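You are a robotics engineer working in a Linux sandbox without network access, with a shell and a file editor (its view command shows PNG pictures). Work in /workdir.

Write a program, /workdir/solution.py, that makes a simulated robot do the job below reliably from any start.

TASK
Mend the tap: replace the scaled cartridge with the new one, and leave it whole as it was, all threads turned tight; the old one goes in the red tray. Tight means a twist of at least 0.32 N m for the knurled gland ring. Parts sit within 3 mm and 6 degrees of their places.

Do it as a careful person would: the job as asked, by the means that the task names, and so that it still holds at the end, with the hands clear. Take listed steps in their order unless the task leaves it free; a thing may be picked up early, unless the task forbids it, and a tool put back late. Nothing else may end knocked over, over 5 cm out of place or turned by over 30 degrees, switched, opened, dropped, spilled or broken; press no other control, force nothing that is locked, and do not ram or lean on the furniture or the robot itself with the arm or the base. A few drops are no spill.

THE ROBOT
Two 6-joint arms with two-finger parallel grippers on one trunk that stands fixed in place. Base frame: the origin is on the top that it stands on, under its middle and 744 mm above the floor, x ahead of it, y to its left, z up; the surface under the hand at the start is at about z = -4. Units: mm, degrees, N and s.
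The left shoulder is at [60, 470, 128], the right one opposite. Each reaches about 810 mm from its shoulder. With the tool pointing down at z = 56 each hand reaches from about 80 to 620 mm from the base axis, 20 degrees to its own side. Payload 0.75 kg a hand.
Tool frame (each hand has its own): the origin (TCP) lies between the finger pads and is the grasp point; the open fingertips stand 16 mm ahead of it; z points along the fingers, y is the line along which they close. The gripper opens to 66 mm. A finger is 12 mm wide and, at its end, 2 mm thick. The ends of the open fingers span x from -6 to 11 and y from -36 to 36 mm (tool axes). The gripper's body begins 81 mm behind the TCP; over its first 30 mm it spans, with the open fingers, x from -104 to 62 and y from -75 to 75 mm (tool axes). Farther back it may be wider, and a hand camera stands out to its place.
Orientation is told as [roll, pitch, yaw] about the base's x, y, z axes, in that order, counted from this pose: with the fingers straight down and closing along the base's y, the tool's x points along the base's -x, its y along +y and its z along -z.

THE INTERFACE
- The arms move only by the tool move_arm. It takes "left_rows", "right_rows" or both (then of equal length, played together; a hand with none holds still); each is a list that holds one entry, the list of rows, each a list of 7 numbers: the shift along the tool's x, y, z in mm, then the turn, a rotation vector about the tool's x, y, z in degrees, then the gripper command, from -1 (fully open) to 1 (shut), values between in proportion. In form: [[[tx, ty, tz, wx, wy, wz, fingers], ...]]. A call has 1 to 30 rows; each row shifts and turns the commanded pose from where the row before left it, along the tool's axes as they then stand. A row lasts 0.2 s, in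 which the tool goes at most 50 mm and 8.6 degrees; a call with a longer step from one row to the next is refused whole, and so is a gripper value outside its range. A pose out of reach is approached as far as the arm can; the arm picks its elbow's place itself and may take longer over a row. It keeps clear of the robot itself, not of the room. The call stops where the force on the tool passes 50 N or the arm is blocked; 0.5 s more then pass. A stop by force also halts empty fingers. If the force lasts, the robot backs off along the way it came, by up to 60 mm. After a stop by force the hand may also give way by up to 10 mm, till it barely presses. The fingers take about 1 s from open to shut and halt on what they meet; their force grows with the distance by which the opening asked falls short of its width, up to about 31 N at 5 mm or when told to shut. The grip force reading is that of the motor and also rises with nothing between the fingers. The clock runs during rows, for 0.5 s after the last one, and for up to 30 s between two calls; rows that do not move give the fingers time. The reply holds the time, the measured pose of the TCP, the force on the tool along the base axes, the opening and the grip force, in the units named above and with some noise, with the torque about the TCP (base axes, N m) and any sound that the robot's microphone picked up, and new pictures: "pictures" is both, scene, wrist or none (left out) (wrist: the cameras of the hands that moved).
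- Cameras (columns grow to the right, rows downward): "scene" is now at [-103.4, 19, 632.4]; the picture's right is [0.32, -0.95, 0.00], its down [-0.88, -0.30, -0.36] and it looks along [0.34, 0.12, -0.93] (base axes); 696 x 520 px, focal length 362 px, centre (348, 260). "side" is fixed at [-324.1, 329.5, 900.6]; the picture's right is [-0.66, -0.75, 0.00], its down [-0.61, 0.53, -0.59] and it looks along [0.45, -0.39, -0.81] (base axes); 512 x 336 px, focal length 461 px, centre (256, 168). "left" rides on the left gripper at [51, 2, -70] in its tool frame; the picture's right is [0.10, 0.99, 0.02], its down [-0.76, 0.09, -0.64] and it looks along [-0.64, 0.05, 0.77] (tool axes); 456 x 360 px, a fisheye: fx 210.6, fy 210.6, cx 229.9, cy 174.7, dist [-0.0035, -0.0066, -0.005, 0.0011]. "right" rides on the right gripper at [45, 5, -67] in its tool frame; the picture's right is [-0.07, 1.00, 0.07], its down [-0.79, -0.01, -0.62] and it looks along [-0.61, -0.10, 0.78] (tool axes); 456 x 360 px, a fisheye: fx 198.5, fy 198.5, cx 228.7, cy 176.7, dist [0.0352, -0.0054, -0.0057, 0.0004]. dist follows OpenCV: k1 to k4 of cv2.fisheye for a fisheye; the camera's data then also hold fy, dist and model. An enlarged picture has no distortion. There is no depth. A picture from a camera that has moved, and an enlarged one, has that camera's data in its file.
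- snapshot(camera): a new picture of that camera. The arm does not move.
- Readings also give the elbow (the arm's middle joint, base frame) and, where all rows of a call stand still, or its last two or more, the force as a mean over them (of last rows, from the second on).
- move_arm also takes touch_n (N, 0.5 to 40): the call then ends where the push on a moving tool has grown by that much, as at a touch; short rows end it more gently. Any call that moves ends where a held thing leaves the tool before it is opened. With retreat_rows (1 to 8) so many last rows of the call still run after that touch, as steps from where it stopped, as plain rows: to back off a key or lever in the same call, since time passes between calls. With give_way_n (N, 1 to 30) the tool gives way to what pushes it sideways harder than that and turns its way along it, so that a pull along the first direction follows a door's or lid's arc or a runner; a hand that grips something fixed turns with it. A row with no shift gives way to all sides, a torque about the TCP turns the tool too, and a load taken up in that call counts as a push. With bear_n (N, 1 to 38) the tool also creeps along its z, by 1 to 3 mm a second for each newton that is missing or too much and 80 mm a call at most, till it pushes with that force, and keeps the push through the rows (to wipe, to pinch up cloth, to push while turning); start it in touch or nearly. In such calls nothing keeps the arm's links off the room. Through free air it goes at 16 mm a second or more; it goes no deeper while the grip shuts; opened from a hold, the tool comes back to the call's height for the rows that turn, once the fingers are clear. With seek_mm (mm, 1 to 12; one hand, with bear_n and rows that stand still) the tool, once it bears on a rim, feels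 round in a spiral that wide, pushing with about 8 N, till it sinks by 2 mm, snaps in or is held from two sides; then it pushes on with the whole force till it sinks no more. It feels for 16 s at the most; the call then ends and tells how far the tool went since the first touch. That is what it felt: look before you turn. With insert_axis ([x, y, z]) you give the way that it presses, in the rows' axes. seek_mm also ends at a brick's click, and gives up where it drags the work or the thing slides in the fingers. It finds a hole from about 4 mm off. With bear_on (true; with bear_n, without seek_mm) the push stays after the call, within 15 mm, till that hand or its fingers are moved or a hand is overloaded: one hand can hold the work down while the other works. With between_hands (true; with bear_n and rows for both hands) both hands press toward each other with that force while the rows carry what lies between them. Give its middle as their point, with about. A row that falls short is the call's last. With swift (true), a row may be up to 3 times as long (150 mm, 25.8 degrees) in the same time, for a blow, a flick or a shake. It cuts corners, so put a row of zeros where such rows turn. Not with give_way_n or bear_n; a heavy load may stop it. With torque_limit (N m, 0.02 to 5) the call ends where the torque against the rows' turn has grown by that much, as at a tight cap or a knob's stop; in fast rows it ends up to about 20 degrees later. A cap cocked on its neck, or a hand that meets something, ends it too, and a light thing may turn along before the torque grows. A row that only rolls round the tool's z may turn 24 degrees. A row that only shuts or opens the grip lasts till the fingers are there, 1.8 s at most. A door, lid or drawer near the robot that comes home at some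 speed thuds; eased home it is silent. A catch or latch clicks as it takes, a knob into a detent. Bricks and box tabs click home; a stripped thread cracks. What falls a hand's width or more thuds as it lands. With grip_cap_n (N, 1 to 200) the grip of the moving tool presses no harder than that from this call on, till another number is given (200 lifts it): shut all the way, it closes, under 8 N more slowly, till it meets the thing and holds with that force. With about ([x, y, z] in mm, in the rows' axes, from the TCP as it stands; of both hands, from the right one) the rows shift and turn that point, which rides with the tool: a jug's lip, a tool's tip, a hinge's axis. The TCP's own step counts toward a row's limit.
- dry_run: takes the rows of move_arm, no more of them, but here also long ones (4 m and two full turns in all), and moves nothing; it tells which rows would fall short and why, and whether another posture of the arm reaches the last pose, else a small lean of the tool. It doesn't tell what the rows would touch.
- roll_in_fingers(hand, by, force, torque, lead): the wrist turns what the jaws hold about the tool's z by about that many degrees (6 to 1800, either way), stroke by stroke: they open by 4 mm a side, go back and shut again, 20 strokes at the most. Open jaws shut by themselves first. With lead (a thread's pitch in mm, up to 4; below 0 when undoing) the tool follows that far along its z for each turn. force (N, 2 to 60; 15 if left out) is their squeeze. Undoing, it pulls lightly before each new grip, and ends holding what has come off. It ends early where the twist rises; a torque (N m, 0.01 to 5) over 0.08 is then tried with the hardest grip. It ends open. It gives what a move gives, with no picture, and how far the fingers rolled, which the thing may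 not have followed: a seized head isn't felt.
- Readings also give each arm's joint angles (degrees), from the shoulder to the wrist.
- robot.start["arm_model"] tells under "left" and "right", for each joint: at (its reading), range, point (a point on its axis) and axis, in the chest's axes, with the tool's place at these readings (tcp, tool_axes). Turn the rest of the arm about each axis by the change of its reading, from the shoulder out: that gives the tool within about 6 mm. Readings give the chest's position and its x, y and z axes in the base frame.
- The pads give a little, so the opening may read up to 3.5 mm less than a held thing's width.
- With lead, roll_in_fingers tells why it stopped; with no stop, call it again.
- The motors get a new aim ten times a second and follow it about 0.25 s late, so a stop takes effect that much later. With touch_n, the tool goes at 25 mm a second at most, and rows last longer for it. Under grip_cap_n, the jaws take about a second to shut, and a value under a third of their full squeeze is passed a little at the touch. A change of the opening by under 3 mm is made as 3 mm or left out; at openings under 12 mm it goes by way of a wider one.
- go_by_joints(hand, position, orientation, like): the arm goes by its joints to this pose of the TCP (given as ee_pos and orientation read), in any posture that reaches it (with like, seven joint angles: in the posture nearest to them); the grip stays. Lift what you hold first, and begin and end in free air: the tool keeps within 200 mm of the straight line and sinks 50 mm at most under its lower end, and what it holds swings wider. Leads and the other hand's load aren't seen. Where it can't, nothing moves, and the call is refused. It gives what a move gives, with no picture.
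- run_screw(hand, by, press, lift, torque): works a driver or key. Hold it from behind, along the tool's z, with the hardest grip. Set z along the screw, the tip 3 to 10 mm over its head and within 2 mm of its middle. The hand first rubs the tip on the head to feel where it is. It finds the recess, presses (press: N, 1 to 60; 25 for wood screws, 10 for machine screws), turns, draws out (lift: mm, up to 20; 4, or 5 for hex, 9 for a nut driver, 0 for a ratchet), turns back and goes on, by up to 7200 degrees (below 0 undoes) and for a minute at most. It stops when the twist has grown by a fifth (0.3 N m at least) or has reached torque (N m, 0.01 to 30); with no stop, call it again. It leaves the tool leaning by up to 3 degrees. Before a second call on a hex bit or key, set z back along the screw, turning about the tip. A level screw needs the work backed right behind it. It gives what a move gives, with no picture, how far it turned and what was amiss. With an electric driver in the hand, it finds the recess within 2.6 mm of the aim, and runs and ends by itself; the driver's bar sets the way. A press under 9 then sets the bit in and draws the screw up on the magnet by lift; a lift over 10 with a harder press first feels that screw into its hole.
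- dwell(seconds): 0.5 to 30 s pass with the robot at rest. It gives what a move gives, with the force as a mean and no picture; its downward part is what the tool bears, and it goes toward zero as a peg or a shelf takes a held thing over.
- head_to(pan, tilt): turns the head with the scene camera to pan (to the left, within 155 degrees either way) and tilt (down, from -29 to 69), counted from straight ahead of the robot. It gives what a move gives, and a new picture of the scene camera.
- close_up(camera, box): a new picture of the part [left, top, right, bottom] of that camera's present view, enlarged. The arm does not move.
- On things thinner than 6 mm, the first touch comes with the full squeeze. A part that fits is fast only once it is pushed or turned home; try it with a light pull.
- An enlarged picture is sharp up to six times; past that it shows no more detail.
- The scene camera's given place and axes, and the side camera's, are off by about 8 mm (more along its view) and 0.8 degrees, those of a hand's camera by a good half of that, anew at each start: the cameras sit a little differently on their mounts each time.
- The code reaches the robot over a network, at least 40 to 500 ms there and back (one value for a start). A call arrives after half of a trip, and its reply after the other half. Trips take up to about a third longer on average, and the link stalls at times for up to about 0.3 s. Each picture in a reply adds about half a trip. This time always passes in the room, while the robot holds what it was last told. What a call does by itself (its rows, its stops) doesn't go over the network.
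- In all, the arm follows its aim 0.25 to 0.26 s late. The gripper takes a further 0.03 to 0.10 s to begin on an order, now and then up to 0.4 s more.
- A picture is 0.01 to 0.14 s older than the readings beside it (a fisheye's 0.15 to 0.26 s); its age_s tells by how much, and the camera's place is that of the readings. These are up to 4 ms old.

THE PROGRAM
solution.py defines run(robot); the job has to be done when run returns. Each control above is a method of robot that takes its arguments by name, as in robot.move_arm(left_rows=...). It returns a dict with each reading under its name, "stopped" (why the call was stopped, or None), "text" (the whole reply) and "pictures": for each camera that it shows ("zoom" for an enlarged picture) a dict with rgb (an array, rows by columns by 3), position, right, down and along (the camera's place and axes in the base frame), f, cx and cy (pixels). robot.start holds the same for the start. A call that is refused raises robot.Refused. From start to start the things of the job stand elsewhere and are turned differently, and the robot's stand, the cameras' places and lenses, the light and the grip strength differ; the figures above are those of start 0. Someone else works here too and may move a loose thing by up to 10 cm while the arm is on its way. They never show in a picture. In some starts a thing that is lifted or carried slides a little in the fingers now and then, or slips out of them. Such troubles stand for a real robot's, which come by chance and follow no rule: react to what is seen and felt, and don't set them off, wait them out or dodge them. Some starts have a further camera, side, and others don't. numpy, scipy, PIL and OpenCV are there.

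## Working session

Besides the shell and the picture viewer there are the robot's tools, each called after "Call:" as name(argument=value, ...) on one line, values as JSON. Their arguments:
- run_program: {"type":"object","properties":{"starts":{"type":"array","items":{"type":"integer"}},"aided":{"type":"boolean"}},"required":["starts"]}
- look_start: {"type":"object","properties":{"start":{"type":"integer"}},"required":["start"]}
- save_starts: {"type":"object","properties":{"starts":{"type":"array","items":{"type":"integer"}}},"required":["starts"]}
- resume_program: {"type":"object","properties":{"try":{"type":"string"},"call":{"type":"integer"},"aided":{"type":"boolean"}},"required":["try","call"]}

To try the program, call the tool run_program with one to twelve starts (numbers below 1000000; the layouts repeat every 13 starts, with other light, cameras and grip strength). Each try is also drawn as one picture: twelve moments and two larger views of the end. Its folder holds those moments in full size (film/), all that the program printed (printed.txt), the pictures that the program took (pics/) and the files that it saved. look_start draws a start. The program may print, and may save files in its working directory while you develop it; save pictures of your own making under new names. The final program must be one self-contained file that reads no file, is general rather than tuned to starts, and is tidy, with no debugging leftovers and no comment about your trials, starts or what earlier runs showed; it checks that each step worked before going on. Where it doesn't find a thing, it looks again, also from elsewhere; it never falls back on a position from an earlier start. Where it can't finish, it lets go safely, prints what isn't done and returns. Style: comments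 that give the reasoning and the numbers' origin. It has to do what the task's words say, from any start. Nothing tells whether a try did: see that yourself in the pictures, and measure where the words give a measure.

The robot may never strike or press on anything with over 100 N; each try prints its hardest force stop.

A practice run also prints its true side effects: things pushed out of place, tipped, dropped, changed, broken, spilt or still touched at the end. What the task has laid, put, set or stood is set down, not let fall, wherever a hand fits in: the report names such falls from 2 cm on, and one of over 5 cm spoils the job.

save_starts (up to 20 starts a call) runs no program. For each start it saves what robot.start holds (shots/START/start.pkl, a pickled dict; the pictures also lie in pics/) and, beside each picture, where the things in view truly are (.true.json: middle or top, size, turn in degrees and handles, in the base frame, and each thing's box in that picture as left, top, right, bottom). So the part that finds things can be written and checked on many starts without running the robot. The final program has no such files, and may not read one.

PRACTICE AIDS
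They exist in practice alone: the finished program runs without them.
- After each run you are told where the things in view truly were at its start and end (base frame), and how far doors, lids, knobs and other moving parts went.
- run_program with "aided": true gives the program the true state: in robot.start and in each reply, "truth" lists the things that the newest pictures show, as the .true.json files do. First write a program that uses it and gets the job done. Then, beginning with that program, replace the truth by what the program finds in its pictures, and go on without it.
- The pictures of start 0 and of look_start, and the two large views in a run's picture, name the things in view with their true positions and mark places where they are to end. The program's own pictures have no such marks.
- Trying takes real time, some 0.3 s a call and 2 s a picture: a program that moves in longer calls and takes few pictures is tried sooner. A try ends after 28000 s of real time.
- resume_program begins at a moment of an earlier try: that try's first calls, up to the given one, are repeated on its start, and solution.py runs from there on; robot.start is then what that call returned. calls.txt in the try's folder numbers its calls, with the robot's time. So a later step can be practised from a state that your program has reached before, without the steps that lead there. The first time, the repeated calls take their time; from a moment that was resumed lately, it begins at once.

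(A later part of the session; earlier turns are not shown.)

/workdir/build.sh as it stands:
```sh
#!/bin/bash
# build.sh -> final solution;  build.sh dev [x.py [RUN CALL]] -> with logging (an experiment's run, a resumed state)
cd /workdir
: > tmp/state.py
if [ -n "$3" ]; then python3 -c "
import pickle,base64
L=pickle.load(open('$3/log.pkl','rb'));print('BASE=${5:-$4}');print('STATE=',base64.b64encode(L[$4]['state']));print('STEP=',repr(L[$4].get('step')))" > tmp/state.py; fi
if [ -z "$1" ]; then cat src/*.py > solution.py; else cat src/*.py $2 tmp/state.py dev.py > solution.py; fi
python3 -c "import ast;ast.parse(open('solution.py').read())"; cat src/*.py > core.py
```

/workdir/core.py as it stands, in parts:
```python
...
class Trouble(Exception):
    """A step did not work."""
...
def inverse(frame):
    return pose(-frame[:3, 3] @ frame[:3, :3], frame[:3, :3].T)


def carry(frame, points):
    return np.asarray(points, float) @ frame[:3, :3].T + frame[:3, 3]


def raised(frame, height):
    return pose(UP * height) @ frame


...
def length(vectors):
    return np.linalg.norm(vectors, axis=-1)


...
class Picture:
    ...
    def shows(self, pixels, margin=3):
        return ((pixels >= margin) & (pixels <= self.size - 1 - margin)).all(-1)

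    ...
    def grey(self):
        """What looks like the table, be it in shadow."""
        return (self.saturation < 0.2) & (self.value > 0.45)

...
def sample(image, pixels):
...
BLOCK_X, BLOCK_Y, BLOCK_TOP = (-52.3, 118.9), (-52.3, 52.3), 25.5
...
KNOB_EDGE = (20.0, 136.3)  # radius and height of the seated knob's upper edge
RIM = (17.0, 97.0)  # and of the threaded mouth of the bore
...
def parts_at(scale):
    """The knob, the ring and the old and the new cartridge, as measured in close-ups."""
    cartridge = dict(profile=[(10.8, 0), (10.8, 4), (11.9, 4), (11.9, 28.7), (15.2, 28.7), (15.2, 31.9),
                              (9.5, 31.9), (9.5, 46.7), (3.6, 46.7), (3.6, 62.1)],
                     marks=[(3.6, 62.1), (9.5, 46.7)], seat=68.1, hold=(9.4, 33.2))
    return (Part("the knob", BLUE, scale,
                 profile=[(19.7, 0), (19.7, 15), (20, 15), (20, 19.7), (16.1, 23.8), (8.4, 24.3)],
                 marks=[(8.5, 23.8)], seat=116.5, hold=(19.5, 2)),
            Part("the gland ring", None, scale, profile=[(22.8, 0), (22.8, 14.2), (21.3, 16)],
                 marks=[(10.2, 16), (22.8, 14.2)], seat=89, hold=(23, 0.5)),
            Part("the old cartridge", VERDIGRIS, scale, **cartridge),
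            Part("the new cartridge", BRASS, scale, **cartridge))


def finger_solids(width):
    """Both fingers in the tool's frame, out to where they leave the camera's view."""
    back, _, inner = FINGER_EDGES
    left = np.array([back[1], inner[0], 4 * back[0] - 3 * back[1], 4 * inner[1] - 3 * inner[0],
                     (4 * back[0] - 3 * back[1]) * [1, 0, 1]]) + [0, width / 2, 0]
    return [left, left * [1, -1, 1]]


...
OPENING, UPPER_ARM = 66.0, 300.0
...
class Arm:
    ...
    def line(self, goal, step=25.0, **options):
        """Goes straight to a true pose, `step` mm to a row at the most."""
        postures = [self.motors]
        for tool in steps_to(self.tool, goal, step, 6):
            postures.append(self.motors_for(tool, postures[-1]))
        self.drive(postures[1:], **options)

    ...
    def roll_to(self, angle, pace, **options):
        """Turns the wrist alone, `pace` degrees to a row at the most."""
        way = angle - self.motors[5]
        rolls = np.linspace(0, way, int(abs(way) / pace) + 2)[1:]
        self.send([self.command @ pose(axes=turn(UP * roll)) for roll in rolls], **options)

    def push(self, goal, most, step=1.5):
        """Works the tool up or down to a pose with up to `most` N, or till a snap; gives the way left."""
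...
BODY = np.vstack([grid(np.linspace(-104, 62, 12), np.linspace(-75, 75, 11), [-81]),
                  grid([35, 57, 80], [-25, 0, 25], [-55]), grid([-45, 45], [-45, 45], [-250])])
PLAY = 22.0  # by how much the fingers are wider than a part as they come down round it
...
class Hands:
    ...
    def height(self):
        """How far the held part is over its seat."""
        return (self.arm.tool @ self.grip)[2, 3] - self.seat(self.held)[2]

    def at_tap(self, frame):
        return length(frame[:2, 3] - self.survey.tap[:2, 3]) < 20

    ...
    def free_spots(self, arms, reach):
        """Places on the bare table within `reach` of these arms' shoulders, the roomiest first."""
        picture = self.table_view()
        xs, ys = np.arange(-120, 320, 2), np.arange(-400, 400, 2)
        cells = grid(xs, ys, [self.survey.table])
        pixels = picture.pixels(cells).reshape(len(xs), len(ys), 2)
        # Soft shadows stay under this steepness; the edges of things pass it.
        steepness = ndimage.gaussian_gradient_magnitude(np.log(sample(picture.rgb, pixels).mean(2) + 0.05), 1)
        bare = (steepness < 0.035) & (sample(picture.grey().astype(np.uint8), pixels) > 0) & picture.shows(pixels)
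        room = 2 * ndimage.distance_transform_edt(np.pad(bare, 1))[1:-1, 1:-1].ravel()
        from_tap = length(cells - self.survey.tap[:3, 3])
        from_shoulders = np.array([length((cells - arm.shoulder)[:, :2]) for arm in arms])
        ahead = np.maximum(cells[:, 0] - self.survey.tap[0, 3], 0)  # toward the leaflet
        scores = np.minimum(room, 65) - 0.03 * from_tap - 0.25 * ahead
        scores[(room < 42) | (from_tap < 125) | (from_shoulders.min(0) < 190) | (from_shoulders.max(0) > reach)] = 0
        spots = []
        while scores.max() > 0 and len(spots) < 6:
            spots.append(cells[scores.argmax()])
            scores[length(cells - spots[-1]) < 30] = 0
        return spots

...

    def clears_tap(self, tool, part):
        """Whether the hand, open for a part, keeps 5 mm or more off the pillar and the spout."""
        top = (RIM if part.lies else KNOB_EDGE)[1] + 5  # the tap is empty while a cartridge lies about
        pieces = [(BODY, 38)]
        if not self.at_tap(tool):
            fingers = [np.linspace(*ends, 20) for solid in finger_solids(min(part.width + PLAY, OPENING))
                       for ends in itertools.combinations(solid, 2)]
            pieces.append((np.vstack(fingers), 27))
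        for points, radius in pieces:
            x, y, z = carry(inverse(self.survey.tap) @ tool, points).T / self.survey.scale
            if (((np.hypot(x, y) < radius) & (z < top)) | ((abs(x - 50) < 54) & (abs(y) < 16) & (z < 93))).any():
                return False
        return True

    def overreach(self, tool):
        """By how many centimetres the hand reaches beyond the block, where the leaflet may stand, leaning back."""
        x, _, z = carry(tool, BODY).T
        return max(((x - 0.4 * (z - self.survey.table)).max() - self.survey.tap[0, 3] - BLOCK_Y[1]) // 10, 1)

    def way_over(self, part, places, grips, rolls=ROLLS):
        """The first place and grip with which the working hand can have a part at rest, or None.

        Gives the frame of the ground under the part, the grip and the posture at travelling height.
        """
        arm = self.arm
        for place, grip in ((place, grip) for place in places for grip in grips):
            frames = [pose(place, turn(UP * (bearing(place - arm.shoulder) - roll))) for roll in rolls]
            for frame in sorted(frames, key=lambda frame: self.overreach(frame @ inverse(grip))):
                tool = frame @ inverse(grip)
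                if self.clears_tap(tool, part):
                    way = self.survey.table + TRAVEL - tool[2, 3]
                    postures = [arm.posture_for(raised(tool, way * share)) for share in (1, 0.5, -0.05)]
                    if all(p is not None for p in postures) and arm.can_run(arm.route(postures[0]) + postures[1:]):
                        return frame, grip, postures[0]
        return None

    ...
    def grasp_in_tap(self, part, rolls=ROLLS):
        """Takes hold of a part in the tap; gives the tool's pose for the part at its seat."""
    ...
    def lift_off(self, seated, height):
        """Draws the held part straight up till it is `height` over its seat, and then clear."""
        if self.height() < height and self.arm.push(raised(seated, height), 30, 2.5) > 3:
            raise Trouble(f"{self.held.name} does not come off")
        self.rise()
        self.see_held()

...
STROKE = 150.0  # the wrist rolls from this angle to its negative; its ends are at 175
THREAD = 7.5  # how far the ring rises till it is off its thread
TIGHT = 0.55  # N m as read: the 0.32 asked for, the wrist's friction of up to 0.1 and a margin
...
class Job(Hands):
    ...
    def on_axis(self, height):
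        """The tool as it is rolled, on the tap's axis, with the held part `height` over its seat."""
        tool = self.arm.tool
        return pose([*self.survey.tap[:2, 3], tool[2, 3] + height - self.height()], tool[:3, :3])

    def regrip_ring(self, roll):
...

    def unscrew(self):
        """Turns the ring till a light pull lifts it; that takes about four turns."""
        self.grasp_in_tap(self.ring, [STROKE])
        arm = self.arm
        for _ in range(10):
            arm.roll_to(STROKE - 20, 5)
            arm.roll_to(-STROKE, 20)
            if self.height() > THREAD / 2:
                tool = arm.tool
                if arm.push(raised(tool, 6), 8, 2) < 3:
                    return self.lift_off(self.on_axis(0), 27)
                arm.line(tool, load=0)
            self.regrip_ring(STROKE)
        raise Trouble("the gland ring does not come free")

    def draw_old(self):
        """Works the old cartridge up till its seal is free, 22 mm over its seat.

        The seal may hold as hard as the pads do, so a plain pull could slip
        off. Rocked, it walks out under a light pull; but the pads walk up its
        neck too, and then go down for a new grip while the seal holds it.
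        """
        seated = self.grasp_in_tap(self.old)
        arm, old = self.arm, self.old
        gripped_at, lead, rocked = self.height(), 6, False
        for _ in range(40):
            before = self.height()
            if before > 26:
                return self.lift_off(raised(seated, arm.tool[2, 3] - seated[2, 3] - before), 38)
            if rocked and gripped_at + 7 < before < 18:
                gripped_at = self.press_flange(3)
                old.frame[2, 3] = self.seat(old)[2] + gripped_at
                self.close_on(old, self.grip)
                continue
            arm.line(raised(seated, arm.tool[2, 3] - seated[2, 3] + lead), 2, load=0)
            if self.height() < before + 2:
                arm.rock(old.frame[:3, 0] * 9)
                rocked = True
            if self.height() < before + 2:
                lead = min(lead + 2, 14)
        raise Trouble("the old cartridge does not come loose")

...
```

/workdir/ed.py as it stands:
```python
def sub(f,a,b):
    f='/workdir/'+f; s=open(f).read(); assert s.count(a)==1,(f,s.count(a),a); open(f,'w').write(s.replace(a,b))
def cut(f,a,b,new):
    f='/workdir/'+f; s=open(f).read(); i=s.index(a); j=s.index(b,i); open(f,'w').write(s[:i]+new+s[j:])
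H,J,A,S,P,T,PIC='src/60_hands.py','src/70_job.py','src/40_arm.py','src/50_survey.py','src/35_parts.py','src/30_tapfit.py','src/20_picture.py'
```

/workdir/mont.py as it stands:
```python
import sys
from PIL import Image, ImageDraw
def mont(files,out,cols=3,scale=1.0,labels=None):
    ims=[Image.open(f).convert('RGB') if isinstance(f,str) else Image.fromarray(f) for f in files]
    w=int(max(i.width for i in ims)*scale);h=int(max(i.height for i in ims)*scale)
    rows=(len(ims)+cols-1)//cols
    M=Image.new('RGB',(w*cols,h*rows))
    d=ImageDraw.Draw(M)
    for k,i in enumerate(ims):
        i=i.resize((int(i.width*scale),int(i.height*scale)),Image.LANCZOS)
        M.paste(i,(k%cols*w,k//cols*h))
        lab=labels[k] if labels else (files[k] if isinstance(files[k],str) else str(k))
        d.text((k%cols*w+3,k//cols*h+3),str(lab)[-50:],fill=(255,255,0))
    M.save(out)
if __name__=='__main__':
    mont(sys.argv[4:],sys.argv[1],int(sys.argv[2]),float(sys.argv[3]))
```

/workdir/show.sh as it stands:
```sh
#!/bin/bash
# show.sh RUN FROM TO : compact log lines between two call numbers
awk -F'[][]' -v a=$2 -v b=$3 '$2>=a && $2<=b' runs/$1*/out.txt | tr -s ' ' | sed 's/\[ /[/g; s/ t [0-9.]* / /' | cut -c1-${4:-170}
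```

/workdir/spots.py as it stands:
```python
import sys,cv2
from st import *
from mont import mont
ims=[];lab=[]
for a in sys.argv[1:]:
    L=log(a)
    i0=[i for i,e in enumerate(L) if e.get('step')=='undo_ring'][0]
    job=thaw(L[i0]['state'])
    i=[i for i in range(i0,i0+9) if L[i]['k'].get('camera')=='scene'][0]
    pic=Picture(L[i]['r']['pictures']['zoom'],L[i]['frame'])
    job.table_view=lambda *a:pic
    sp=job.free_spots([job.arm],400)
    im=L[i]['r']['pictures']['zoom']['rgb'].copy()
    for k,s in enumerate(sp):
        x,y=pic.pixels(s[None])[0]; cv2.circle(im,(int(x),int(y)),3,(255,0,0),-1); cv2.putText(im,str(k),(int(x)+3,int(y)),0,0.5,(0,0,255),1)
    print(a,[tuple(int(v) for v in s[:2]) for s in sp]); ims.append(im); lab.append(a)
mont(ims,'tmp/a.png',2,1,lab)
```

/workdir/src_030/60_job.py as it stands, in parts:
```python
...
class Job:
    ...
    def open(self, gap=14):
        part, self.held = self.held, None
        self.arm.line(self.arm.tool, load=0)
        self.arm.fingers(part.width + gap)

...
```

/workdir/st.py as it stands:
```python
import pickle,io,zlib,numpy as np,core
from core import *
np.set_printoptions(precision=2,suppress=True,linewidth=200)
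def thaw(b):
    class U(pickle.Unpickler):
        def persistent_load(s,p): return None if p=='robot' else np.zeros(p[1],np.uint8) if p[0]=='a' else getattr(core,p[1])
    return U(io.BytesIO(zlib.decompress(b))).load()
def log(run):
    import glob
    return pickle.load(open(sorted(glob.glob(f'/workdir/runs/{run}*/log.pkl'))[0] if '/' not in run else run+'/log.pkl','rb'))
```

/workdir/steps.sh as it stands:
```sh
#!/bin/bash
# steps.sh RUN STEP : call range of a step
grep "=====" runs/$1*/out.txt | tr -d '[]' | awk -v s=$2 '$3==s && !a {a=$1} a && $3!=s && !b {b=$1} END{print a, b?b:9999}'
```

View /workdir/tmp/a.png

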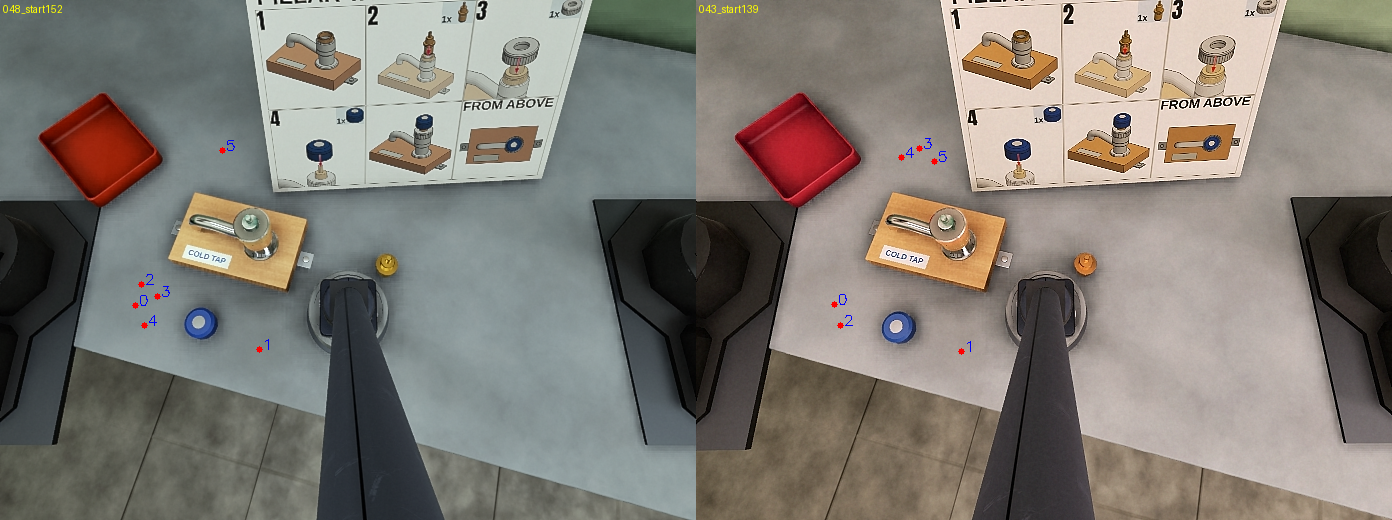

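```bash
cd /workdir && python3 - <<'E'
from ed import *
sub(H,'''        ahead = np.maximum(cells[:, 0] - self.survey.tap[0, 3], 0)  # toward the leaflet
        scores = np.minimum(room, 65) - 0.03 * from_tap - 0.25 * ahead
''','''        # The leaflet stands ahead of the tap; near that the whole hand needs room, not just the fingers.
        ahead = np.maximum(cells[:, 0] - self.survey.tap[0, 3], 0)
        scores = np.minimum(room - 0.25 * ahead, 65) - 0.03 * from_tap - 0.15 * ahead
''')
sub(H,'len(spots) < 6','len(spots) < 12')
cut(H,'    def clears_tap','    def overreach','''    def has_room(self, tool, part):
        """Whether the hand, open for a part, keeps 5 mm or more off the pillar, the spout and the head's motor."""
        top = (RIM if part.lies else KNOB_EDGE)[1] + 5  # the tap is empty while a cartridge lies about
        pieces = [(BODY, 38)]
        if not self.at_tap(tool):
            fingers = [np.linspace(*ends, 20) for solid in finger_solids(min(part.width + PLAY, OPENING))
                       for ends in itertools.combinations(solid, 2)]
            pieces.append((np.vstack(fingers), 27))
        for points, radius in pieces:
            x, y, z = carry(inverse(self.survey.tap) @ tool, points).T / self.survey.scale
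            if (((np.hypot(x, y) < radius) & (z < top)) | ((abs(x - 50) < 54) & (abs(y) < 16) & (z < 93))).any():
                return False
        x, y, z = carry(tool, BODY).T
        return not ((np.hypot(x, y) < 42) & (z < 135)).any()  # that motor stands on the origin

''')
sub(H,'self.clears_tap(','self.has_room(')
sub(P,'hold=(9.4, 33.2)','hold=(9.4, 34.3)')
cut(J,'    def unscrew','    def draw_old','''    def ring_lifts(self):
        """Whether the held ring follows a light pull by 3 mm; on its thread it gives 1.5 at the most."""
        arm, tool = self.arm, self.arm.tool
        for most in (8, 14):
            if arm.push(raised(tool, 6), most, 2) < 3:
                return True
            if arm.force[2] < -14:  # the joints' friction alone reads up to 12 N
                break
        arm.line(tool, load=0)
        return False

    def unscrew(self):
        """Turns the ring till a light pull lifts it; that takes about four turns."""
        self.grasp_in_tap(self.ring, [STROKE])
        for _ in range(11):
            if self.height() > THREAD / 2 and self.ring_lifts():
                return self.lift_off(self.on_axis(0), 27)
            # A tight ring gives within these slow degrees; one that still binds is taken anew, not forced.
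            self.arm.roll_to(STROKE - 20, 5)
            if self.arm.torque[2] > -TIGHT:
                self.arm.roll_to(-STROKE, 20, torque_limit=0.5)
            self.regrip_ring(STROKE)
        raise Trouble("the gland ring does not come free")

''')
E
./build.sh dev; python3 spots.py 048_start152 043_start139 048_start15[013-9] 048_start160 2>&1 | cut -c1-170; python3 - <<'E'
import glob,re,numpy as np
v=[]
for f in sorted(glob.glob('/workdir/runs/0[34]*/out.txt')):
    step=None;prev=None;first=True
    for l in open(f):
        m=re.search(r'===== (\w+)',l)
        if m: step=m.group(1)
        m=re.match(r'\[(\d+)\]\s+[rl] t [\d.]+ \[(.*?)\] \[(.*?)\] F \[(.*?)\] Tz (\S+) w (\S+) (\S+)',l)
        if step!='undo_ring' or not m: continue
        yaw=float(m.group(3).split()[2]); sq=float(m.group(7))
        if prev and prev[1]>25 and sq>25 and 10<abs((yaw-prev[0]+180)%360-180)<30 and first: v.append(float(m.group(5))); first=False
        prev=(yaw,sq)
print(len(v),np.sort(v)[:15])
E
```

```text
048_start152 [(20, 284), (-38, 114), (50, 280), (32, 256), (-6, 268)]
043_start139 [(20, 284), (-42, 110), (-8, 272)]
048_start15[013-9] [(10, -128), (10, -158), (170, -252), (10, -286), (4, -188), (200, -254), (0, -218), (0, -256), (146, -272), (188, -226), (218, -280), (182, -280)]
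048_start160 [(-8, -170), (-8, -122), (-14, -200), (172, -270), (-16, -268), (-16, -230), (146, -286), (174, -240), (-26, -146), (146, -254), (190, -294), (192, -216)]
74 [-0.17 -0.16 -0.16 -0.15 -0.14 -0.14 -0.14 -0.13 -0.13 -0.13 -0.12 -0.12
 -0.12 -0.12 -0.11]
```

```bash
cd /workdir && python3 - <<'E'
from ed import *
cut(H,'        bare = (steepness','        spots = []','''        grey = sample(picture.grey().astype(np.uint8), pixels) > 0
        bare = (steepness < 0.035) & grey & picture.shows(pixels)
        room = 2 * ndimage.distance_transform_edt(np.pad(bare, 1))[1:-1, 1:-1].ravel()
        # Ahead of the tap, colourless edges are the leaflet's. That is tall, so the whole hand needs room there.
        ahead = np.maximum(cells[:, 0] - self.survey.tap[0, 3], 0)
        from_leaflet = 2 * ndimage.distance_transform_edt(bare | ndimage.binary_dilation(~grey, iterations=10)).ravel()
        from_tap = length(cells - self.survey.tap[:3, 3])
        from_shoulders = np.array([length((cells - arm.shoulder)[:, :2]) for arm in arms])
        scores = np.minimum(room, from_leaflet - 0.35 * ahead).clip(max=65) - 0.03 * from_tap - 0.25 * ahead
        cramped = (room < 42) | (from_tap < 125) | (from_shoulders.min(0) < 190)
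        scores[cramped | (from_shoulders.max(0) > reach)] = -np.inf
''')
sub(H,'while scores.max() > 0 and','while scores.max() > -np.inf and')
E
./build.sh dev; rm tmp/a.png; python3 spots.py 048_start152 043_start139 036_start126 032_start113 2>&1 | cut -c1-190;  python3 spots.py 048_start1{44,50,51,53,54,55,56,58,59,60} 043_start14{8,9}  2>&1 | cut -c1-110; python3 spots.py 048_start152 043_start139 >/dev/null
```

```text
048_start152 [(20, 284), (-38, 114), (50, 280), (32, 256), (-6, 268), (-66, 104), (-94, 94), (-120, 80), (-120, 52), (-120, 24), (-120, -4), (-120, -32)]
043_start139 [(20, 284), (-42, 110), (-8, 272), (-70, 100), (-98, 90), (-120, 70), (-120, 42), (-120, 14), (-120, -14), (-120, -42), (-120, -70), (-120, -98)]
036_start126 [(20, 284), (-38, 112), (-8, 270), (-58, 88), (50, 280), (-86, 78), (-114, 68), (-120, 40), (-120, 12), (-120, -16), (-120, -44), (-120, -72)]
032_start113 [(-8, 194), (16, 278), (0, 228), (-30, 122), (-20, 164), (-50, 98), (-8, 258), (24, 248), (46, 280), (-78, 88), (-106, 78), (-120, 52)]
048_start144 [(-20, -160), (128, -268), (-16, -124), (-38, -290), (-34, -188), (-44, -260), (152, -250), (-42,
048_start150 [(10, -128), (10, -158), (166, -246), (10, -286), (4, -188), (0, -218), (146, -270), (0, -256), (
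048_start151 [(-10, -146), (-8, -182), (-12, -294), (-12, -116), (-18, -212), (-20, -262), (186, -228), (-48, 
048_start153 [(20, -284), (12, -114), (186, -236), (188, -294), (198, -264), (214, -224), (218, -288), (226, -
048_start154 [(20, -190), (18, -152), (14, -122), (12, -220), (14, -280), (10, -250), (-18, -260), (-46, -270)
048_start155 [(6, -130), (4, -176), (-8, -292), (172, -250), (-8, -204), (-12, -234), (146, -268), (-10, -104)
048_start156 [(56, -258), (82, -276), (26, -260), (-4, -252), (-30, -236), (112, -286), (4, -282), (-32, -266)
048_start158 [(24, -160), (18, -126), (40, -280), (22, -190), (24, -222), (28, -252), (0, -102), (176, -242), 
048_start159 [(-36, -260), (118, -178), (-18, -284), (118, -288), (-34, -212), (-46, -296), (90, -164), (120, 
048_start160 [(-8, -170), (-8, -122), (-14, -200), (144, -286), (-16, -268), (-16, -230), (172, -272), (-26, -
043_start148 [(120, -202), (126, -232), (124, -282), (138, -176), (-38, -284), (-28, -190), (142, -258), (-40,
043_start149 [(-8, -144), (-8, -174), (140, -258), (-10, -114), (-18, -204), (-18, -292), (122, -282), (-22, -
```

```bash
cd /workdir && python3 - <<'E'
from ed import *
sub(H,'scores[length(cells - spots[-1]) < 30] = 0','scores[length(cells - spots[-1]) < 30] = -np.inf')
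E
./build.sh dev; python3 spots.py 048_start152 043_start139 036_start126 032_start113 2>&1 | cut -c1-190;  python3 spots.py 048_start1{44,50,51,53,54,55,56,58,59,60} 043_start14{8,9}  2>&1 | cut -c1-170
```

```text
048_start152 [(20, 284), (-38, 114), (50, 280), (32, 256), (-6, 268), (238, 198), (268, 206), (234, 168), (264, 176)]
043_start139 [(20, 284), (-42, 110), (-8, 272), (238, 204), (268, 212), (234, 174), (264, 182)]
036_start126 [(20, 284), (-38, 112), (-8, 270), (-58, 88), (50, 280), (234, 198), (264, 208), (224, 168), (258, 178)]
032_start113 [(-8, 194), (16, 278), (0, 228), (-30, 122), (-20, 164), (-50, 98), (-8, 258), (24, 248), (46, 280)]
048_start144 [(-20, -160), (128, -268), (-16, -124), (-38, -290), (-34, -188), (-44, -260), (152, -250), (-42, -218), (154, -284), (100, -280), (-32, -98), (-8, -292)]
048_start150 [(10, -128), (10, -158), (166, -246), (10, -286), (4, -188), (0, -218), (146, -270), (0, -256), (190, -228), (194, -258), (218, -280), (236, -360)]
048_start151 [(-10, -146), (-8, -182), (-12, -294), (-12, -116), (-18, -212), (-20, -262), (186, -228), (214, -352), (244, -360)]
048_start153 [(20, -284), (12, -114), (186, -236), (188, -294), (198, -264), (214, -224), (218, -288), (226, -252), (160, -308), (244, -228), (242, -306), (246, -276)]
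048_start154 [(20, -190), (18, -152), (14, -122), (12, -220), (14, -280), (10, -250), (210, -342)]
048_start155 [(6, -130), (4, -176), (-8, -292), (172, -250), (-8, -204), (-12, -234), (146, -268), (-10, -104), (202, -248), (-20, -264), (190, -276), (208, -300)]
048_start156 [(56, -258), (82, -276), (26, -260), (-4, -252), (-30, -236), (112, -286), (4, -282), (-32, -266), (142, -286), (-48, -292), (-42, -208), (-28, -108)]
048_start158 [(24, -160), (18, -126), (40, -280), (22, -190), (24, -222), (28, -252), (0, -102), (176, -242), (172, -212), (200, -260), (230, -360)]
048_start159 [(-36, -260), (118, -178), (-18, -284), (118, -288), (-34, -212), (-46, -296), (90, -164), (120, -208), (118, -258), (-48, -184), (12, -286), (-54, -236)]
048_start160 [(-8, -170), (-8, -122), (-14, -200), (144, -286), (-16, -268), (-16, -230), (172, -272), (-26, -146), (174, -242), (146, -256), (172, -302), (188, -214)]
043_start148 [(120, -202), (126, -232), (124, -282), (138, -176), (-38, -284), (-28, -190), (142, -258), (-40, -254), (150, -214), (-38, -224), (-30, -160), (-26, -114)]
043_start149 [(-8, -144), (-8, -174), (140, -258), (-10, -114), (-18, -204), (-18, -292), (122, -282), (-22, -262), (166, -242), (168, -272), (192, -224), (194, -254)]
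```

```bash
cd /workdir && python3 - <<'E'
from ed import *
cut(H,'    def overreach','    def way_over','''    def overreach(self, tool):
        """Ranks a pose by how many centimetres the hand reaches beyond the block.

        The leaflet stands there, between the arms and leaning back, so that
        of two poses far beyond the block the one farther out is better.
        """
        x, y, z = carry(tool, BODY).T
        beyond = max(((x - 0.4 * (z - self.survey.table)).max() - self.survey.tap[0, 3] - BLOCK_Y[1]) // 10, 1)
        return beyond, -abs(y.mean()) * (beyond > 6)

''')
E
./build.sh dev
```

```text
(no output)
```

Call:
run_program(starts=[144,152,155,157,159,161,162,163,164,165,166,167], aided=true)

```text
start 144: the program ran to its end; ended at 708 s after 546 calls; force stops 0; side effects: none; picture: runs/050_start144/film.png
truly, at the start (base frame, mm): new cartridge middle [67.0, -342.0, 23.0], turned -125.0 degrees; knurled gland ring middle [107.0, -121.0, 89.0], turned -99.0 degrees; blue tap knob middle [107.0, -121.0, 121.0], turned -99.0 degrees; red tray top [142.0, 188.0, -4.0], turned -80.0 degrees; leaflet middle [336.0, -167.0, 132.0], turned -92.0 degrees
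truly, at the end (base frame, mm): new cartridge middle [107.0, -121.0, 92.0], turned -129.0 degrees; knurled gland ring middle [107.0, -121.0, 89.0], turned 16.0 degrees; blue tap knob middle [107.0, -121.0, 121.0], turned -110.0 degrees; scaled cartridge middle [139.0, 187.0, 27.0], turned 51.0 degrees; red tray top [142.0, 188.0, -4.0], turned -80.0 degrees; leaflet middle [336.0, -167.0, 132.0], turned -92.0 degrees; red tray middle [142.0, 188.0, 7.0], turned -80.0 degrees
The tap is mended.

start 152: the program ran to its end; ended at 634 s after 441 calls; force stops 0; side effects: none; picture: runs/050_start152/film.png
truly, at the start (base frame, mm): new cartridge middle [63.0, -52.0, 26.0], turned -111.0 degrees; knurled gland ring middle [93.0, 119.0, 92.0], turned -154.0 degrees; blue tap knob middle [93.0, 119.0, 122.0], turned -105.0 degrees; red tray top [248.0, 371.0, -1.0], turned -137.0 degrees; red tray middle [248.0, 371.0, 11.0], turned -137.0 degrees
truly, at the end (base frame, mm): new cartridge middle [93.0, 118.0, 93.0], turned -17.0 degrees; knurled gland ring middle [93.0, 119.0, 90.0], turned -94.0 degrees; blue tap knob middle [93.0, 119.0, 122.0], turned -104.0 degrees; scaled cartridge middle [243.0, 370.0, 30.0], turned 80.0 degrees; red tray top [249.0, 370.0, -1.0], turned -137.0 degrees; red tray middle [249.0, 370.0, 11.0], turned -137.0 degrees; leaflet middle [283.0, -86.0, 122.0], turned -87.0 degrees
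The tap is mended.

start 155: the program ran to its end; ended at 598 s after 410 calls; force stops 0; side effects: none; picture: runs/050_start155/film.png
truly, at the start (base frame, mm): new cartridge middle [127.0, -345.0, 32.0], turned -115.0 degrees; knurled gland ring middle [128.0, -122.0, 100.0], turned -2.0 degrees; blue tap knob middle [128.0, -122.0, 132.0], turned -93.0 degrees; red tray top [128.0, 156.0, 3.0], turned -61.0 degrees; leaflet middle [401.0, -256.0, 136.0], turned -109.0 degrees
truly, at the end (base frame, mm): new cartridge middle [128.0, -122.0, 104.0], turned -95.0 degrees; knurled gland ring middle [-13.0, -110.0, 8.0], turned -69.0 degrees; blue tap knob middle [64.0, -247.0, 12.0], turned -53.0 degrees; scaled cartridge middle [126.0, 155.0, 36.0], turned -40.0 degrees; red tray top [128.0, 156.0, 3.0], turned -61.0 degrees; leaflet middle [401.0, -256.0, 136.0], turned -109.0 degrees; red tray middle [128.0, 156.0, 14.0], turned -61.0 degrees
330 screw_ring Trouble: the gland ring is not where it was
344 screw_ring Trouble: the left hand finds no way for the gland ring
361 screw_ring Trouble: the left hand finds no way for the gland ring
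378 screw_ring Trouble: the left hand finds no way for the gland ring
394 screw_ring Trouble: the left hand finds no way for the gland ring
410 screw_ring Trouble: the left hand finds no way for the gland ring
Not done: screw the gland ring tight; press the knob on; leave the old cartridge in the red tray

start 157: the program ran to its end; ended at 801 s after 556 calls; force stops 1, the hardest at 50 N; side effects: none; picture: runs/050_start157/film.png
truly, at the start (base frame, mm): new cartridge middle [67.0, -342.0, 23.0], turned -125.0 degrees; knurled gland ring middle [107.0, -121.0, 89.0], turned -99.0 degrees; blue tap knob middle [107.0, -121.0, 121.0], turned -99.0 degrees; scaled cartridge middle [107.0, -121.0, 92.0], turned -99.0 degrees; red tray top [142.0, 188.0, -4.0], turned -80.0 degrees; leaflet middle [336.0, -167.0, 132.0], turned -92.0 degrees
truly, at the end (base frame, mm): new cartridge middle [107.0, -121.0, 92.0], turned -130.0 degrees; knurled gland ring middle [107.0, -121.0, 89.0], turned 20.0 degrees; blue tap knob middle [107.0, -121.0, 121.0], turned -92.0 degrees; scaled cartridge middle [140.0, 185.0, 27.0], turned 61.0 degrees; red tray top [142.0, 188.0, -4.0], turned -80.0 degrees; leaflet middle [336.0, -167.0, 132.0], turned -92.0 degrees; red tray middle [142.0, 188.0, 7.0], turned -80.0 degrees
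The tap is mended.

start 159: the program ran to its end; ended at 657 s after 448 calls; force stops 0; side effects: none; picture: runs/050_start159/film.png
truly, at the start (base frame, mm): new cartridge middle [49.0, -226.0, 31.0], turned -108.0 degrees; knurled gland ring middle [119.0, -40.0, 99.0], turned -63.0 degrees; blue tap knob middle [119.0, -40.0, 130.0], turned -97.0 degrees; red tray top [80.0, 187.0, 4.0], turned -81.0 degrees; leaflet middle [324.0, -73.0, 126.0], turned -104.0 degrees
truly, at the end (base frame, mm): new cartridge middle [118.0, -39.0, 100.0], turned -114.0 degrees; knurled gland ring middle [119.0, -40.0, 98.0], turned -150.0 degrees; blue tap knob middle [119.0, -40.0, 130.0], turned -98.0 degrees; scaled cartridge middle [77.0, 185.0, 35.0], turned 87.0 degrees; red tray top [81.0, 186.0, 4.0], turned -81.0 degrees; leaflet middle [324.0, -73.0, 126.0], turned -104.0 degrees; red tray middle [81.0, 186.0, 15.0], turned -81.0 degrees
The tap is mended.

start 161: the program ran to its end; ended at 787 s after 487 calls; force stops 0; side effects: none; picture: runs/050_start161/film.png
truly, at the start (base frame, mm): new cartridge middle [36.0, -243.0, 24.0], turned -102.0 degrees; knurled gland ring middle [121.0, -21.0, 90.0], turned -5.0 degrees; blue tap knob middle [121.0, -21.0, 122.0], turned -99.0 degrees; red tray top [176.0, 265.0, -4.0], turned -109.0 degrees; leaflet middle [328.0, -225.0, 120.0], turned -85.0 degrees; red tray middle [176.0, 265.0, 7.0], turned -109.0 degrees
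truly, at the end (base frame, mm): new cartridge middle [122.0, -21.0, 93.0], turned -113.0 degrees; knurled gland ring middle [121.0, -21.0, 90.0], turned -160.0 degrees; blue tap knob middle [121.0, -21.0, 122.0], turned -99.0 degrees; scaled cartridge middle [175.0, 262.0, 28.0], turned -11.0 degrees; red tray top [176.0, 265.0, -4.0], turned -109.0 degrees; leaflet middle [331.0, -226.0, 120.0], turned -85.0 degrees; red tray middle [176.0, 265.0, 7.0], turned -109.0 degrees
209 bin_old Trouble: stopped in row 8 (left hand): the held thing left the tool; the commanded pose is now the measured one
235 bin_old Trouble: stopped in row 9 (left hand): the held thing left the tool; the commanded pose is now the measured one
The tap is mended.

start 162: the program ran to its end; ended at 826 s after 537 calls; force stops 0; side effects: none; picture: runs/050_start162/film.png
truly, at the start (base frame, mm): new cartridge middle [140.0, -357.0, 21.0], turned -61.0 degrees; knurled gland ring middle [116.0, -125.0, 87.0], turned -90.0 degrees; blue tap knob middle [116.0, -125.0, 118.0], turned -90.0 degrees; red tray top [92.0, 191.0, -5.0], turned -84.0 degrees; leaflet middle [369.0, -218.0, 133.0], turned -107.0 degrees
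truly, at the end (base frame, mm): new cartridge middle [116.0, -125.0, 89.0], turned -45.0 degrees; knurled gland ring middle [116.0, -125.0, 87.0], turned 91.0 degrees; blue tap knob middle [116.0, -125.0, 118.0], turned -80.0 degrees; scaled cartridge middle [87.0, 189.0, 26.0], turned 57.0 degrees; red tray top [92.0, 191.0, -5.0], turned -84.0 degrees; leaflet middle [369.0, -218.0, 133.0], turned -107.0 degrees; red tray middle [92.0, 191.0, 6.0], turned -84.0 degrees
The tap is mended.

start 163: the program ran to its end; ended at 1105 s after 578 calls; force stops 0; side effects: none; picture: runs/050_start163/film.png
truly, at the start (base frame, mm): new cartridge middle [145.0, -345.0, 28.0], turned -105.0 degrees; knurled gland ring middle [130.0, -104.0, 96.0], turned -88.0 degrees; blue tap knob middle [130.0, -104.0, 129.0], turned -88.0 degrees; red tray top [188.0, 110.0, -1.0], turned -100.0 degrees; leaflet middle [363.0, -194.0, 123.0], turned -70.0 degrees
truly, at the end (base frame, mm): new cartridge middle [145.0, -345.0, 28.0], turned -105.0 degrees; knurled gland ring middle [8.0, -137.0, 4.0], turned -159.0 degrees; blue tap knob middle [76.0, -235.0, 9.0], turned -40.0 degrees; scaled cartridge middle [131.0, -104.0, 104.0], turned -91.0 degrees; red tray top [188.0, 110.0, -1.0], turned -100.0 degrees; leaflet middle [363.0, -194.0, 123.0], turned -70.0 degrees; red tray middle [188.0, 110.0, 10.0], turned -100.0 degrees
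326 bin_old Trouble: the old cartridge does not come loose
473 bin_old Trouble: the old cartridge does not come loose
486 bin_old Trouble: the fingers missed the old cartridge
514 bin_old Trouble: the fingers missed the old cartridge
545 bin_old Trouble: the fingers missed the old cartridge
574 bin_old Trouble: the fingers missed the old cartridge
Not done: put the old cartridge in the red tray; fit the new cartridge; screw the gland ring tight; press the knob on; leave the old cartridge in the red tray

start 164: the program ran to its end; ended at 804 s after 455 calls; force stops 0; side effects: none; picture: runs/050_start164/film.png
truly, at the start (base frame, mm): new cartridge middle [141.0, -292.0, 24.0], turned -99.0 degrees; knurled gland ring middle [119.0, -126.0, 89.0], turned 15.0 degrees; blue tap knob middle [119.0, -126.0, 119.0], turned -90.0 degrees; red tray top [80.0, 201.0, -3.0], turned -50.0 degrees; leaflet middle [379.0, -125.0, 123.0], turned -105.0 degrees
truly, at the end (base frame, mm): new cartridge middle [119.0, -126.0, 91.0], turned -98.0 degrees; knurled gland ring middle [119.0, -126.0, 88.0], turned 3.0 degrees; blue tap knob middle [119.0, -126.0, 119.0], turned -91.0 degrees; scaled cartridge middle [82.0, 200.0, 28.0], turned 51.0 degrees; red tray top [80.0, 201.0, -3.0], turned -50.0 degrees; leaflet middle [379.0, -125.0, 123.0], turned -105.0 degrees; red tray middle [80.0, 201.0, 9.0], turned -50.0 degrees
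The tap is mended.

start 165: the program ran to its end; ended at 477 s after 344 calls; force stops 0; side effects: none; picture: runs/050_start165/film.png
truly, at the start (base frame, mm): new cartridge middle [63.0, -52.0, 26.0], turned -111.0 degrees; knurled gland ring middle [93.0, 119.0, 92.0], turned -154.0 degrees; blue tap knob middle [93.0, 119.0, 122.0], turned -105.0 degrees; red tray top [248.0, 371.0, -1.0], turned -137.0 degrees; red tray middle [248.0, 371.0, 11.0], turned -137.0 degrees
truly, at the end (base frame, mm): new cartridge middle [93.0, 119.0, 94.0], turned -17.0 degrees; knurled gland ring middle [-44.0, 109.0, 3.0], turned -12.0 degrees; blue tap knob middle [-13.0, 196.0, 7.0], turned -124.0 degrees; scaled cartridge middle [243.0, 370.0, 30.0], turned 77.0 degrees; red tray top [248.0, 371.0, -1.0], turned -137.0 degrees; red tray middle [248.0, 371.0, 11.0], turned -137.0 degrees; leaflet middle [283.0, -86.0, 122.0], turned -87.0 degrees
321 screw_ring Trouble: the left hand finds no way for the gland ring
322 screw_ring Trouble: the left hand finds no way for the gland ring
323 screw_ring Trouble: the left hand finds no way for the gland ring
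324 screw_ring Trouble: the left hand finds no way for the gland ring
325 screw_ring Trouble: the left hand finds no way for the gland ring
326 screw_ring Trouble: the left hand finds no way for the gland ring
Not done: screw the gland ring tight; press the knob on; leave the old cartridge in the red tray

start 166: the program ran to its end; ended at 729 s after 480 calls; force stops 0; side effects: none; picture: runs/050_start166/film.png
truly, at the start (base frame, mm): new cartridge middle [98.0, -253.0, 26.0], turned -66.0 degrees; knurled gland ring middle [139.0, -104.0, 92.0], turned -123.0 degrees; blue tap knob middle [139.0, -104.0, 122.0], turned -86.0 degrees; red tray top [125.0, 226.0, -1.0], turned -115.0 degrees; leaflet middle [437.0, -69.0, 131.0], turned -69.0 degrees
truly, at the end (base frame, mm): new cartridge middle [140.0, -105.0, 93.0], turned -70.0 degrees; knurled gland ring middle [139.0, -104.0, 91.0], turned 86.0 degrees; blue tap knob middle [139.0, -104.0, 122.0], turned -84.0 degrees; scaled cartridge middle [122.0, 223.0, 30.0], turned 69.0 degrees; red tray top [125.0, 226.0, -1.0], turned -115.0 degrees; red tray middle [125.0, 226.0, 11.0], turned -115.0 degrees; leaflet middle [437.0, -69.0, 131.0], turned -69.0 degrees
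The tap is mended.

start 167: the program ran to its end; ended at 696 s after 466 calls; force stops 0; side effects: none; picture: runs/050_start167/film.png
truly, at the start (base frame, mm): new cartridge middle [177.0, -262.0, 30.0], turned -100.0 degrees; knurled gland ring middle [139.0, -121.0, 100.0], turned -27.0 degrees; blue tap knob middle [139.0, -121.0, 131.0], turned -88.0 degrees; red tray top [58.0, 172.0, 2.0], turned -86.0 degrees; leaflet middle [359.0, -267.0, 131.0], turned -89.0 degrees
truly, at the end (base frame, mm): new cartridge middle [140.0, -121.0, 101.0], turned 156.0 degrees; knurled gland ring middle [139.0, -121.0, 98.0], turned 15.0 degrees; blue tap knob middle [139.0, -121.0, 131.0], turned -87.0 degrees; scaled cartridge middle [51.0, 168.0, 34.0], turned 65.0 degrees; red tray top [58.0, 172.0, 2.0], turned -86.0 degrees; leaflet middle [359.0, -267.0, 131.0], turned -89.0 degrees
The tap is mended.
```

```bash
cd /workdir && ./steps.sh 050_start155 undo_ring; ./show.sh 050_start155 128 140 130; ./show.sh 050_start155 312 345 150 | grep -v TRUTH; python3 - <<'E'
import pickle
for r,a,b in (('155',128,140),('155',312,345),('165',305,322)):
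  L=pickle.load(open(f'/workdir/runs/050_start{r}/log.pkl','rb'))
  for i in range(a,b):
    if L[i]['n']=='dry_run': print(r,i,L[i]['r']['text'][:125].replace('\n',' ').replace('hand would fall short','').replace("the arm would meet the robot's body",'body'))
E
```

```text
65 147
[128] r [130.9 -121.1 138. ] [0.4 -0.6 -69.9] F [-0.1 1.5 -9. ] Tz 0.03 w 45.7 32.3
[129] r [130.7 -121. 181.8] [0.1 -1.2 -70. ] F [1. 1.7 -9.3] Tz 0.04 w 45.7 33.2
[130] SEE held ring share 0.84 moved [-0.21 0.04 -0.33] [-0. -0.] centre [130.6 -120.7 172.8] tilt 1.2 ([128.0, -120.0, 171.0], 1)
[132] r [3.5 -179.2 185.7] [-0.1 0.2 101. ] F [-1.3 14.3 3.7] Tz -0.01 w 45.7 32.4
[134] r [3.9 -178.5 39. ] [0.1 -0. 100.9] F [0.3 0.7 4.7] Tz -0.04 w 45.7 32.6
[135] SEE held ring share 0.9 moved [0.17 0.04 -0.21] [-0. 0.] centre [3.9 -178.8 29.8] tilt 0.1 ([0.0, -179.0, 30.0], 0)
[136] r [4.2 -178.7 23.7] [0.1 0.1 100.9] F [0. 1.7 4.7] Tz 0.0 w 45.7 32.9
[137] r [4.6 -179.7 22.2] [0. -0. 100.9] F [0.1 4.4 -0.4] Tz -0.05 w 45.7 32.9
[138] r [4.6 -179.6 21.1] [0. 0.1 100.8] F [1.5 -3.4 3.5] Tz -0.02 w 45.7 32.4
[139] r [4.2 -178.9 20.3] [0. -0.2 100.7] F [0.6 2.6 5.4] Tz -0.04 w 45.7 33.4
[140] r [4.5 -179.4 19. ] [0. -0. 100.9] F [0.6 -3.8 2. ] Tz -0.04 w 45.7 32.5
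[312] r [132.9 -119.6 125.5] [0.1 -0.5 78.4] F [1.8 2.8 28.3] Tz 0.03 w 22.3 0.1
[313] r [132.9 -119.7 125.1] [-0. -0.5 78.4] F [1.6 0.2 28.6] Tz -0.01 w 22.3 0.2
[314] r [132.8 -119.7 124.1] [-0. -0.5 78.4] F [0.1 -0.8 29.4] Tz 0.03 w 22.3 0.0
[315] r [133. -119.6 122.9] [-0. -0.4 78.4] F [0.9 4.3 33.1] Tz -0.03 w 22.3 0.0
[316] r [132.9 -119.8 121.8] [-0. -0.5 78.4] F [0.6 1.3 29.2] Tz 0.04 w 22.3 0.0
[317] r [133.1 -120. 121.8] [0.1 -0.5 78.5] F [-2.7 -1. 2.5] Tz 0.02 w 22.1 0.1
[318] r [133.3 -120. 121.9] [0.4 -0.5 78.4] F [-0.7 -0.5 0.2] Tz -0.09 w 41.2 0.0
[319] r [134. -118.6 181.3] [0.4 0.5 78.5] F [-0.8 1.9 -8. ] Tz 0.0 w 41.2 0.1
[319] ===== screw_ring
[320] r [274.6 -389.7 332.5] [-0.1 -0.7 20. ] F [7.6 3.8 5.8] Tz 0.01 w 41.2 0.0
[322] SEE loose ring share 0.73 moved [-1. 1.11 2.02] [-0.38 -0.01] centre [3. -178.8 11.3] tilt 0.4 ([0.0, -178.0, 8.0], 0)
[324] r [274.6 -389.6 332.5] [-0.2 -0.7 20.1] F [-1.6 -2.1 -3. ] Tz 0.04 w 66.1 0.0
[326] r [3.7 -179.1 185.8] [0.2 -0.1 101.3] F [-0.5 0.1 6.4] Tz 0.01 w 66.1 0.1
[327] r [4.8 -178.9 97.5] [0.2 -0. 101.1] F [0.7 1.2 5.1] Tz 0.02 w 66.1 0.0
[328] SEE loose ring share 0.84 moved [-0.76 -0.77 -1.07] [0.15 0.56] centre [3.9 -179.4 8.2] tilt 0.6 ([0.0, -178.0, 8.0], 0)
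[329] r [5.6 -179.4 49.5] [0.1 0.1 101. ] F [0.7 1.7 5.8] Tz 0.06 w 66.1 0.0
[330] SEE loose ring share 0.08 moved [8.92 -1.61 0.49] [-0.03 -0.03] centre [3.8 -170.3 9.8] tilt 0.0 ([-13.0, -110.0, 8.0], 0)
[330] TROUBLE the gland ring is not where it was ['screw_ring', 'bring', 'fetch', 'pick_up']
[331] r [4.7 -178.9 182. ] [0.3 0.6 100.8] F [-0.9 1.8 -8. ] Tz -0.02 w 66.1 0.1
[331] ===== screw_ring
[332] r [274.5 -390.1 332.4] [-0.1 -0.5 19.4] F [3.5 2.9 0. ] Tz -0.02 w 66.1 0.1
[334] SEE loose ring share 0.0 moved [-9. 15. -0.] [0. 0.] centre [-5.1 -164.4 9.3] tilt 0.0 ([-13.0, -110.0, 8.0], 0)
[335] SEE loose ring share 0.44 moved [-0.66 1.47 -0.31] [0.62 0.46] centre [-10.6 -110.4 9.1] tilt 0.8 ([-13.0, -110.0, 8.0], 0)
[336] SEE loose ring share 0.15 moved [6.24 17.95 0.1 ] [-0.07 0.07] centre [-92.8 -335.3 9.5] tilt 0.1 ([-13.0, -110.0, 8.0], 0)
[337] SEE loose ring share 0.07 moved [16.94 -10.6 0.06] [-0.01 -0.01] centre [-72.9 79. 9.5] tilt 0.0 ([-13.0, -110.0, 8.0], 0)
[338] SEE loose ring share 0.06 moved [-14.83 10.62 0.01] [-0.03 -0.19] centre [-67.2 190.8 9.4] tilt 0.2 ([-13.0, -110.0, 8.0], 0)
[339] r [108.4 -178.6 259.3] [0. 10.1 80.2] F [-3.7 -11.7 -5.7] Tz -0.09 w 66.1 0.0
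[341] SEE loose ring share 0.03 moved [-6.08 19.4 0.03] [-0. 0.] centre [-2.2 -160. 9.3] tilt 0.0 ([-13.0, -110.0, 8.0], 0)
[342] SEE loose ring share 0.73 moved [0.41 -1.8 1.13] [0.09 0.11] centre [-10.2 -111.8 10.5] tilt 0.1 ([-13.0, -110.0, 8.0], 0)
[343] r [275.2 -390.3 329.1] [-0. 0.3 19.8] F [9.3 4.9 6.9] Tz 0.01 w 66.1 0.1
[344] l [273.8 392.8 336.7] [0.1 -1.1 -19.8] F [2.7 -2.2 1.5] Tz 0.06 w 66.1 0.0
[344] TROUBLE the left hand finds no way for the gland ring ['screw_ring', 'bring', 'fetch', 'pick_up']
[344] ===== screw_ring
155 131 every row is in reach
155 323 every row is in reach
155 325 every row is in reach
165 306 every row is in reach
165 308 every row is in reach
165 321 left : row 1, 2, 3, 4, 5, 6, 7 (row 1: body; short by 15.0 mm and 21.0 de
```

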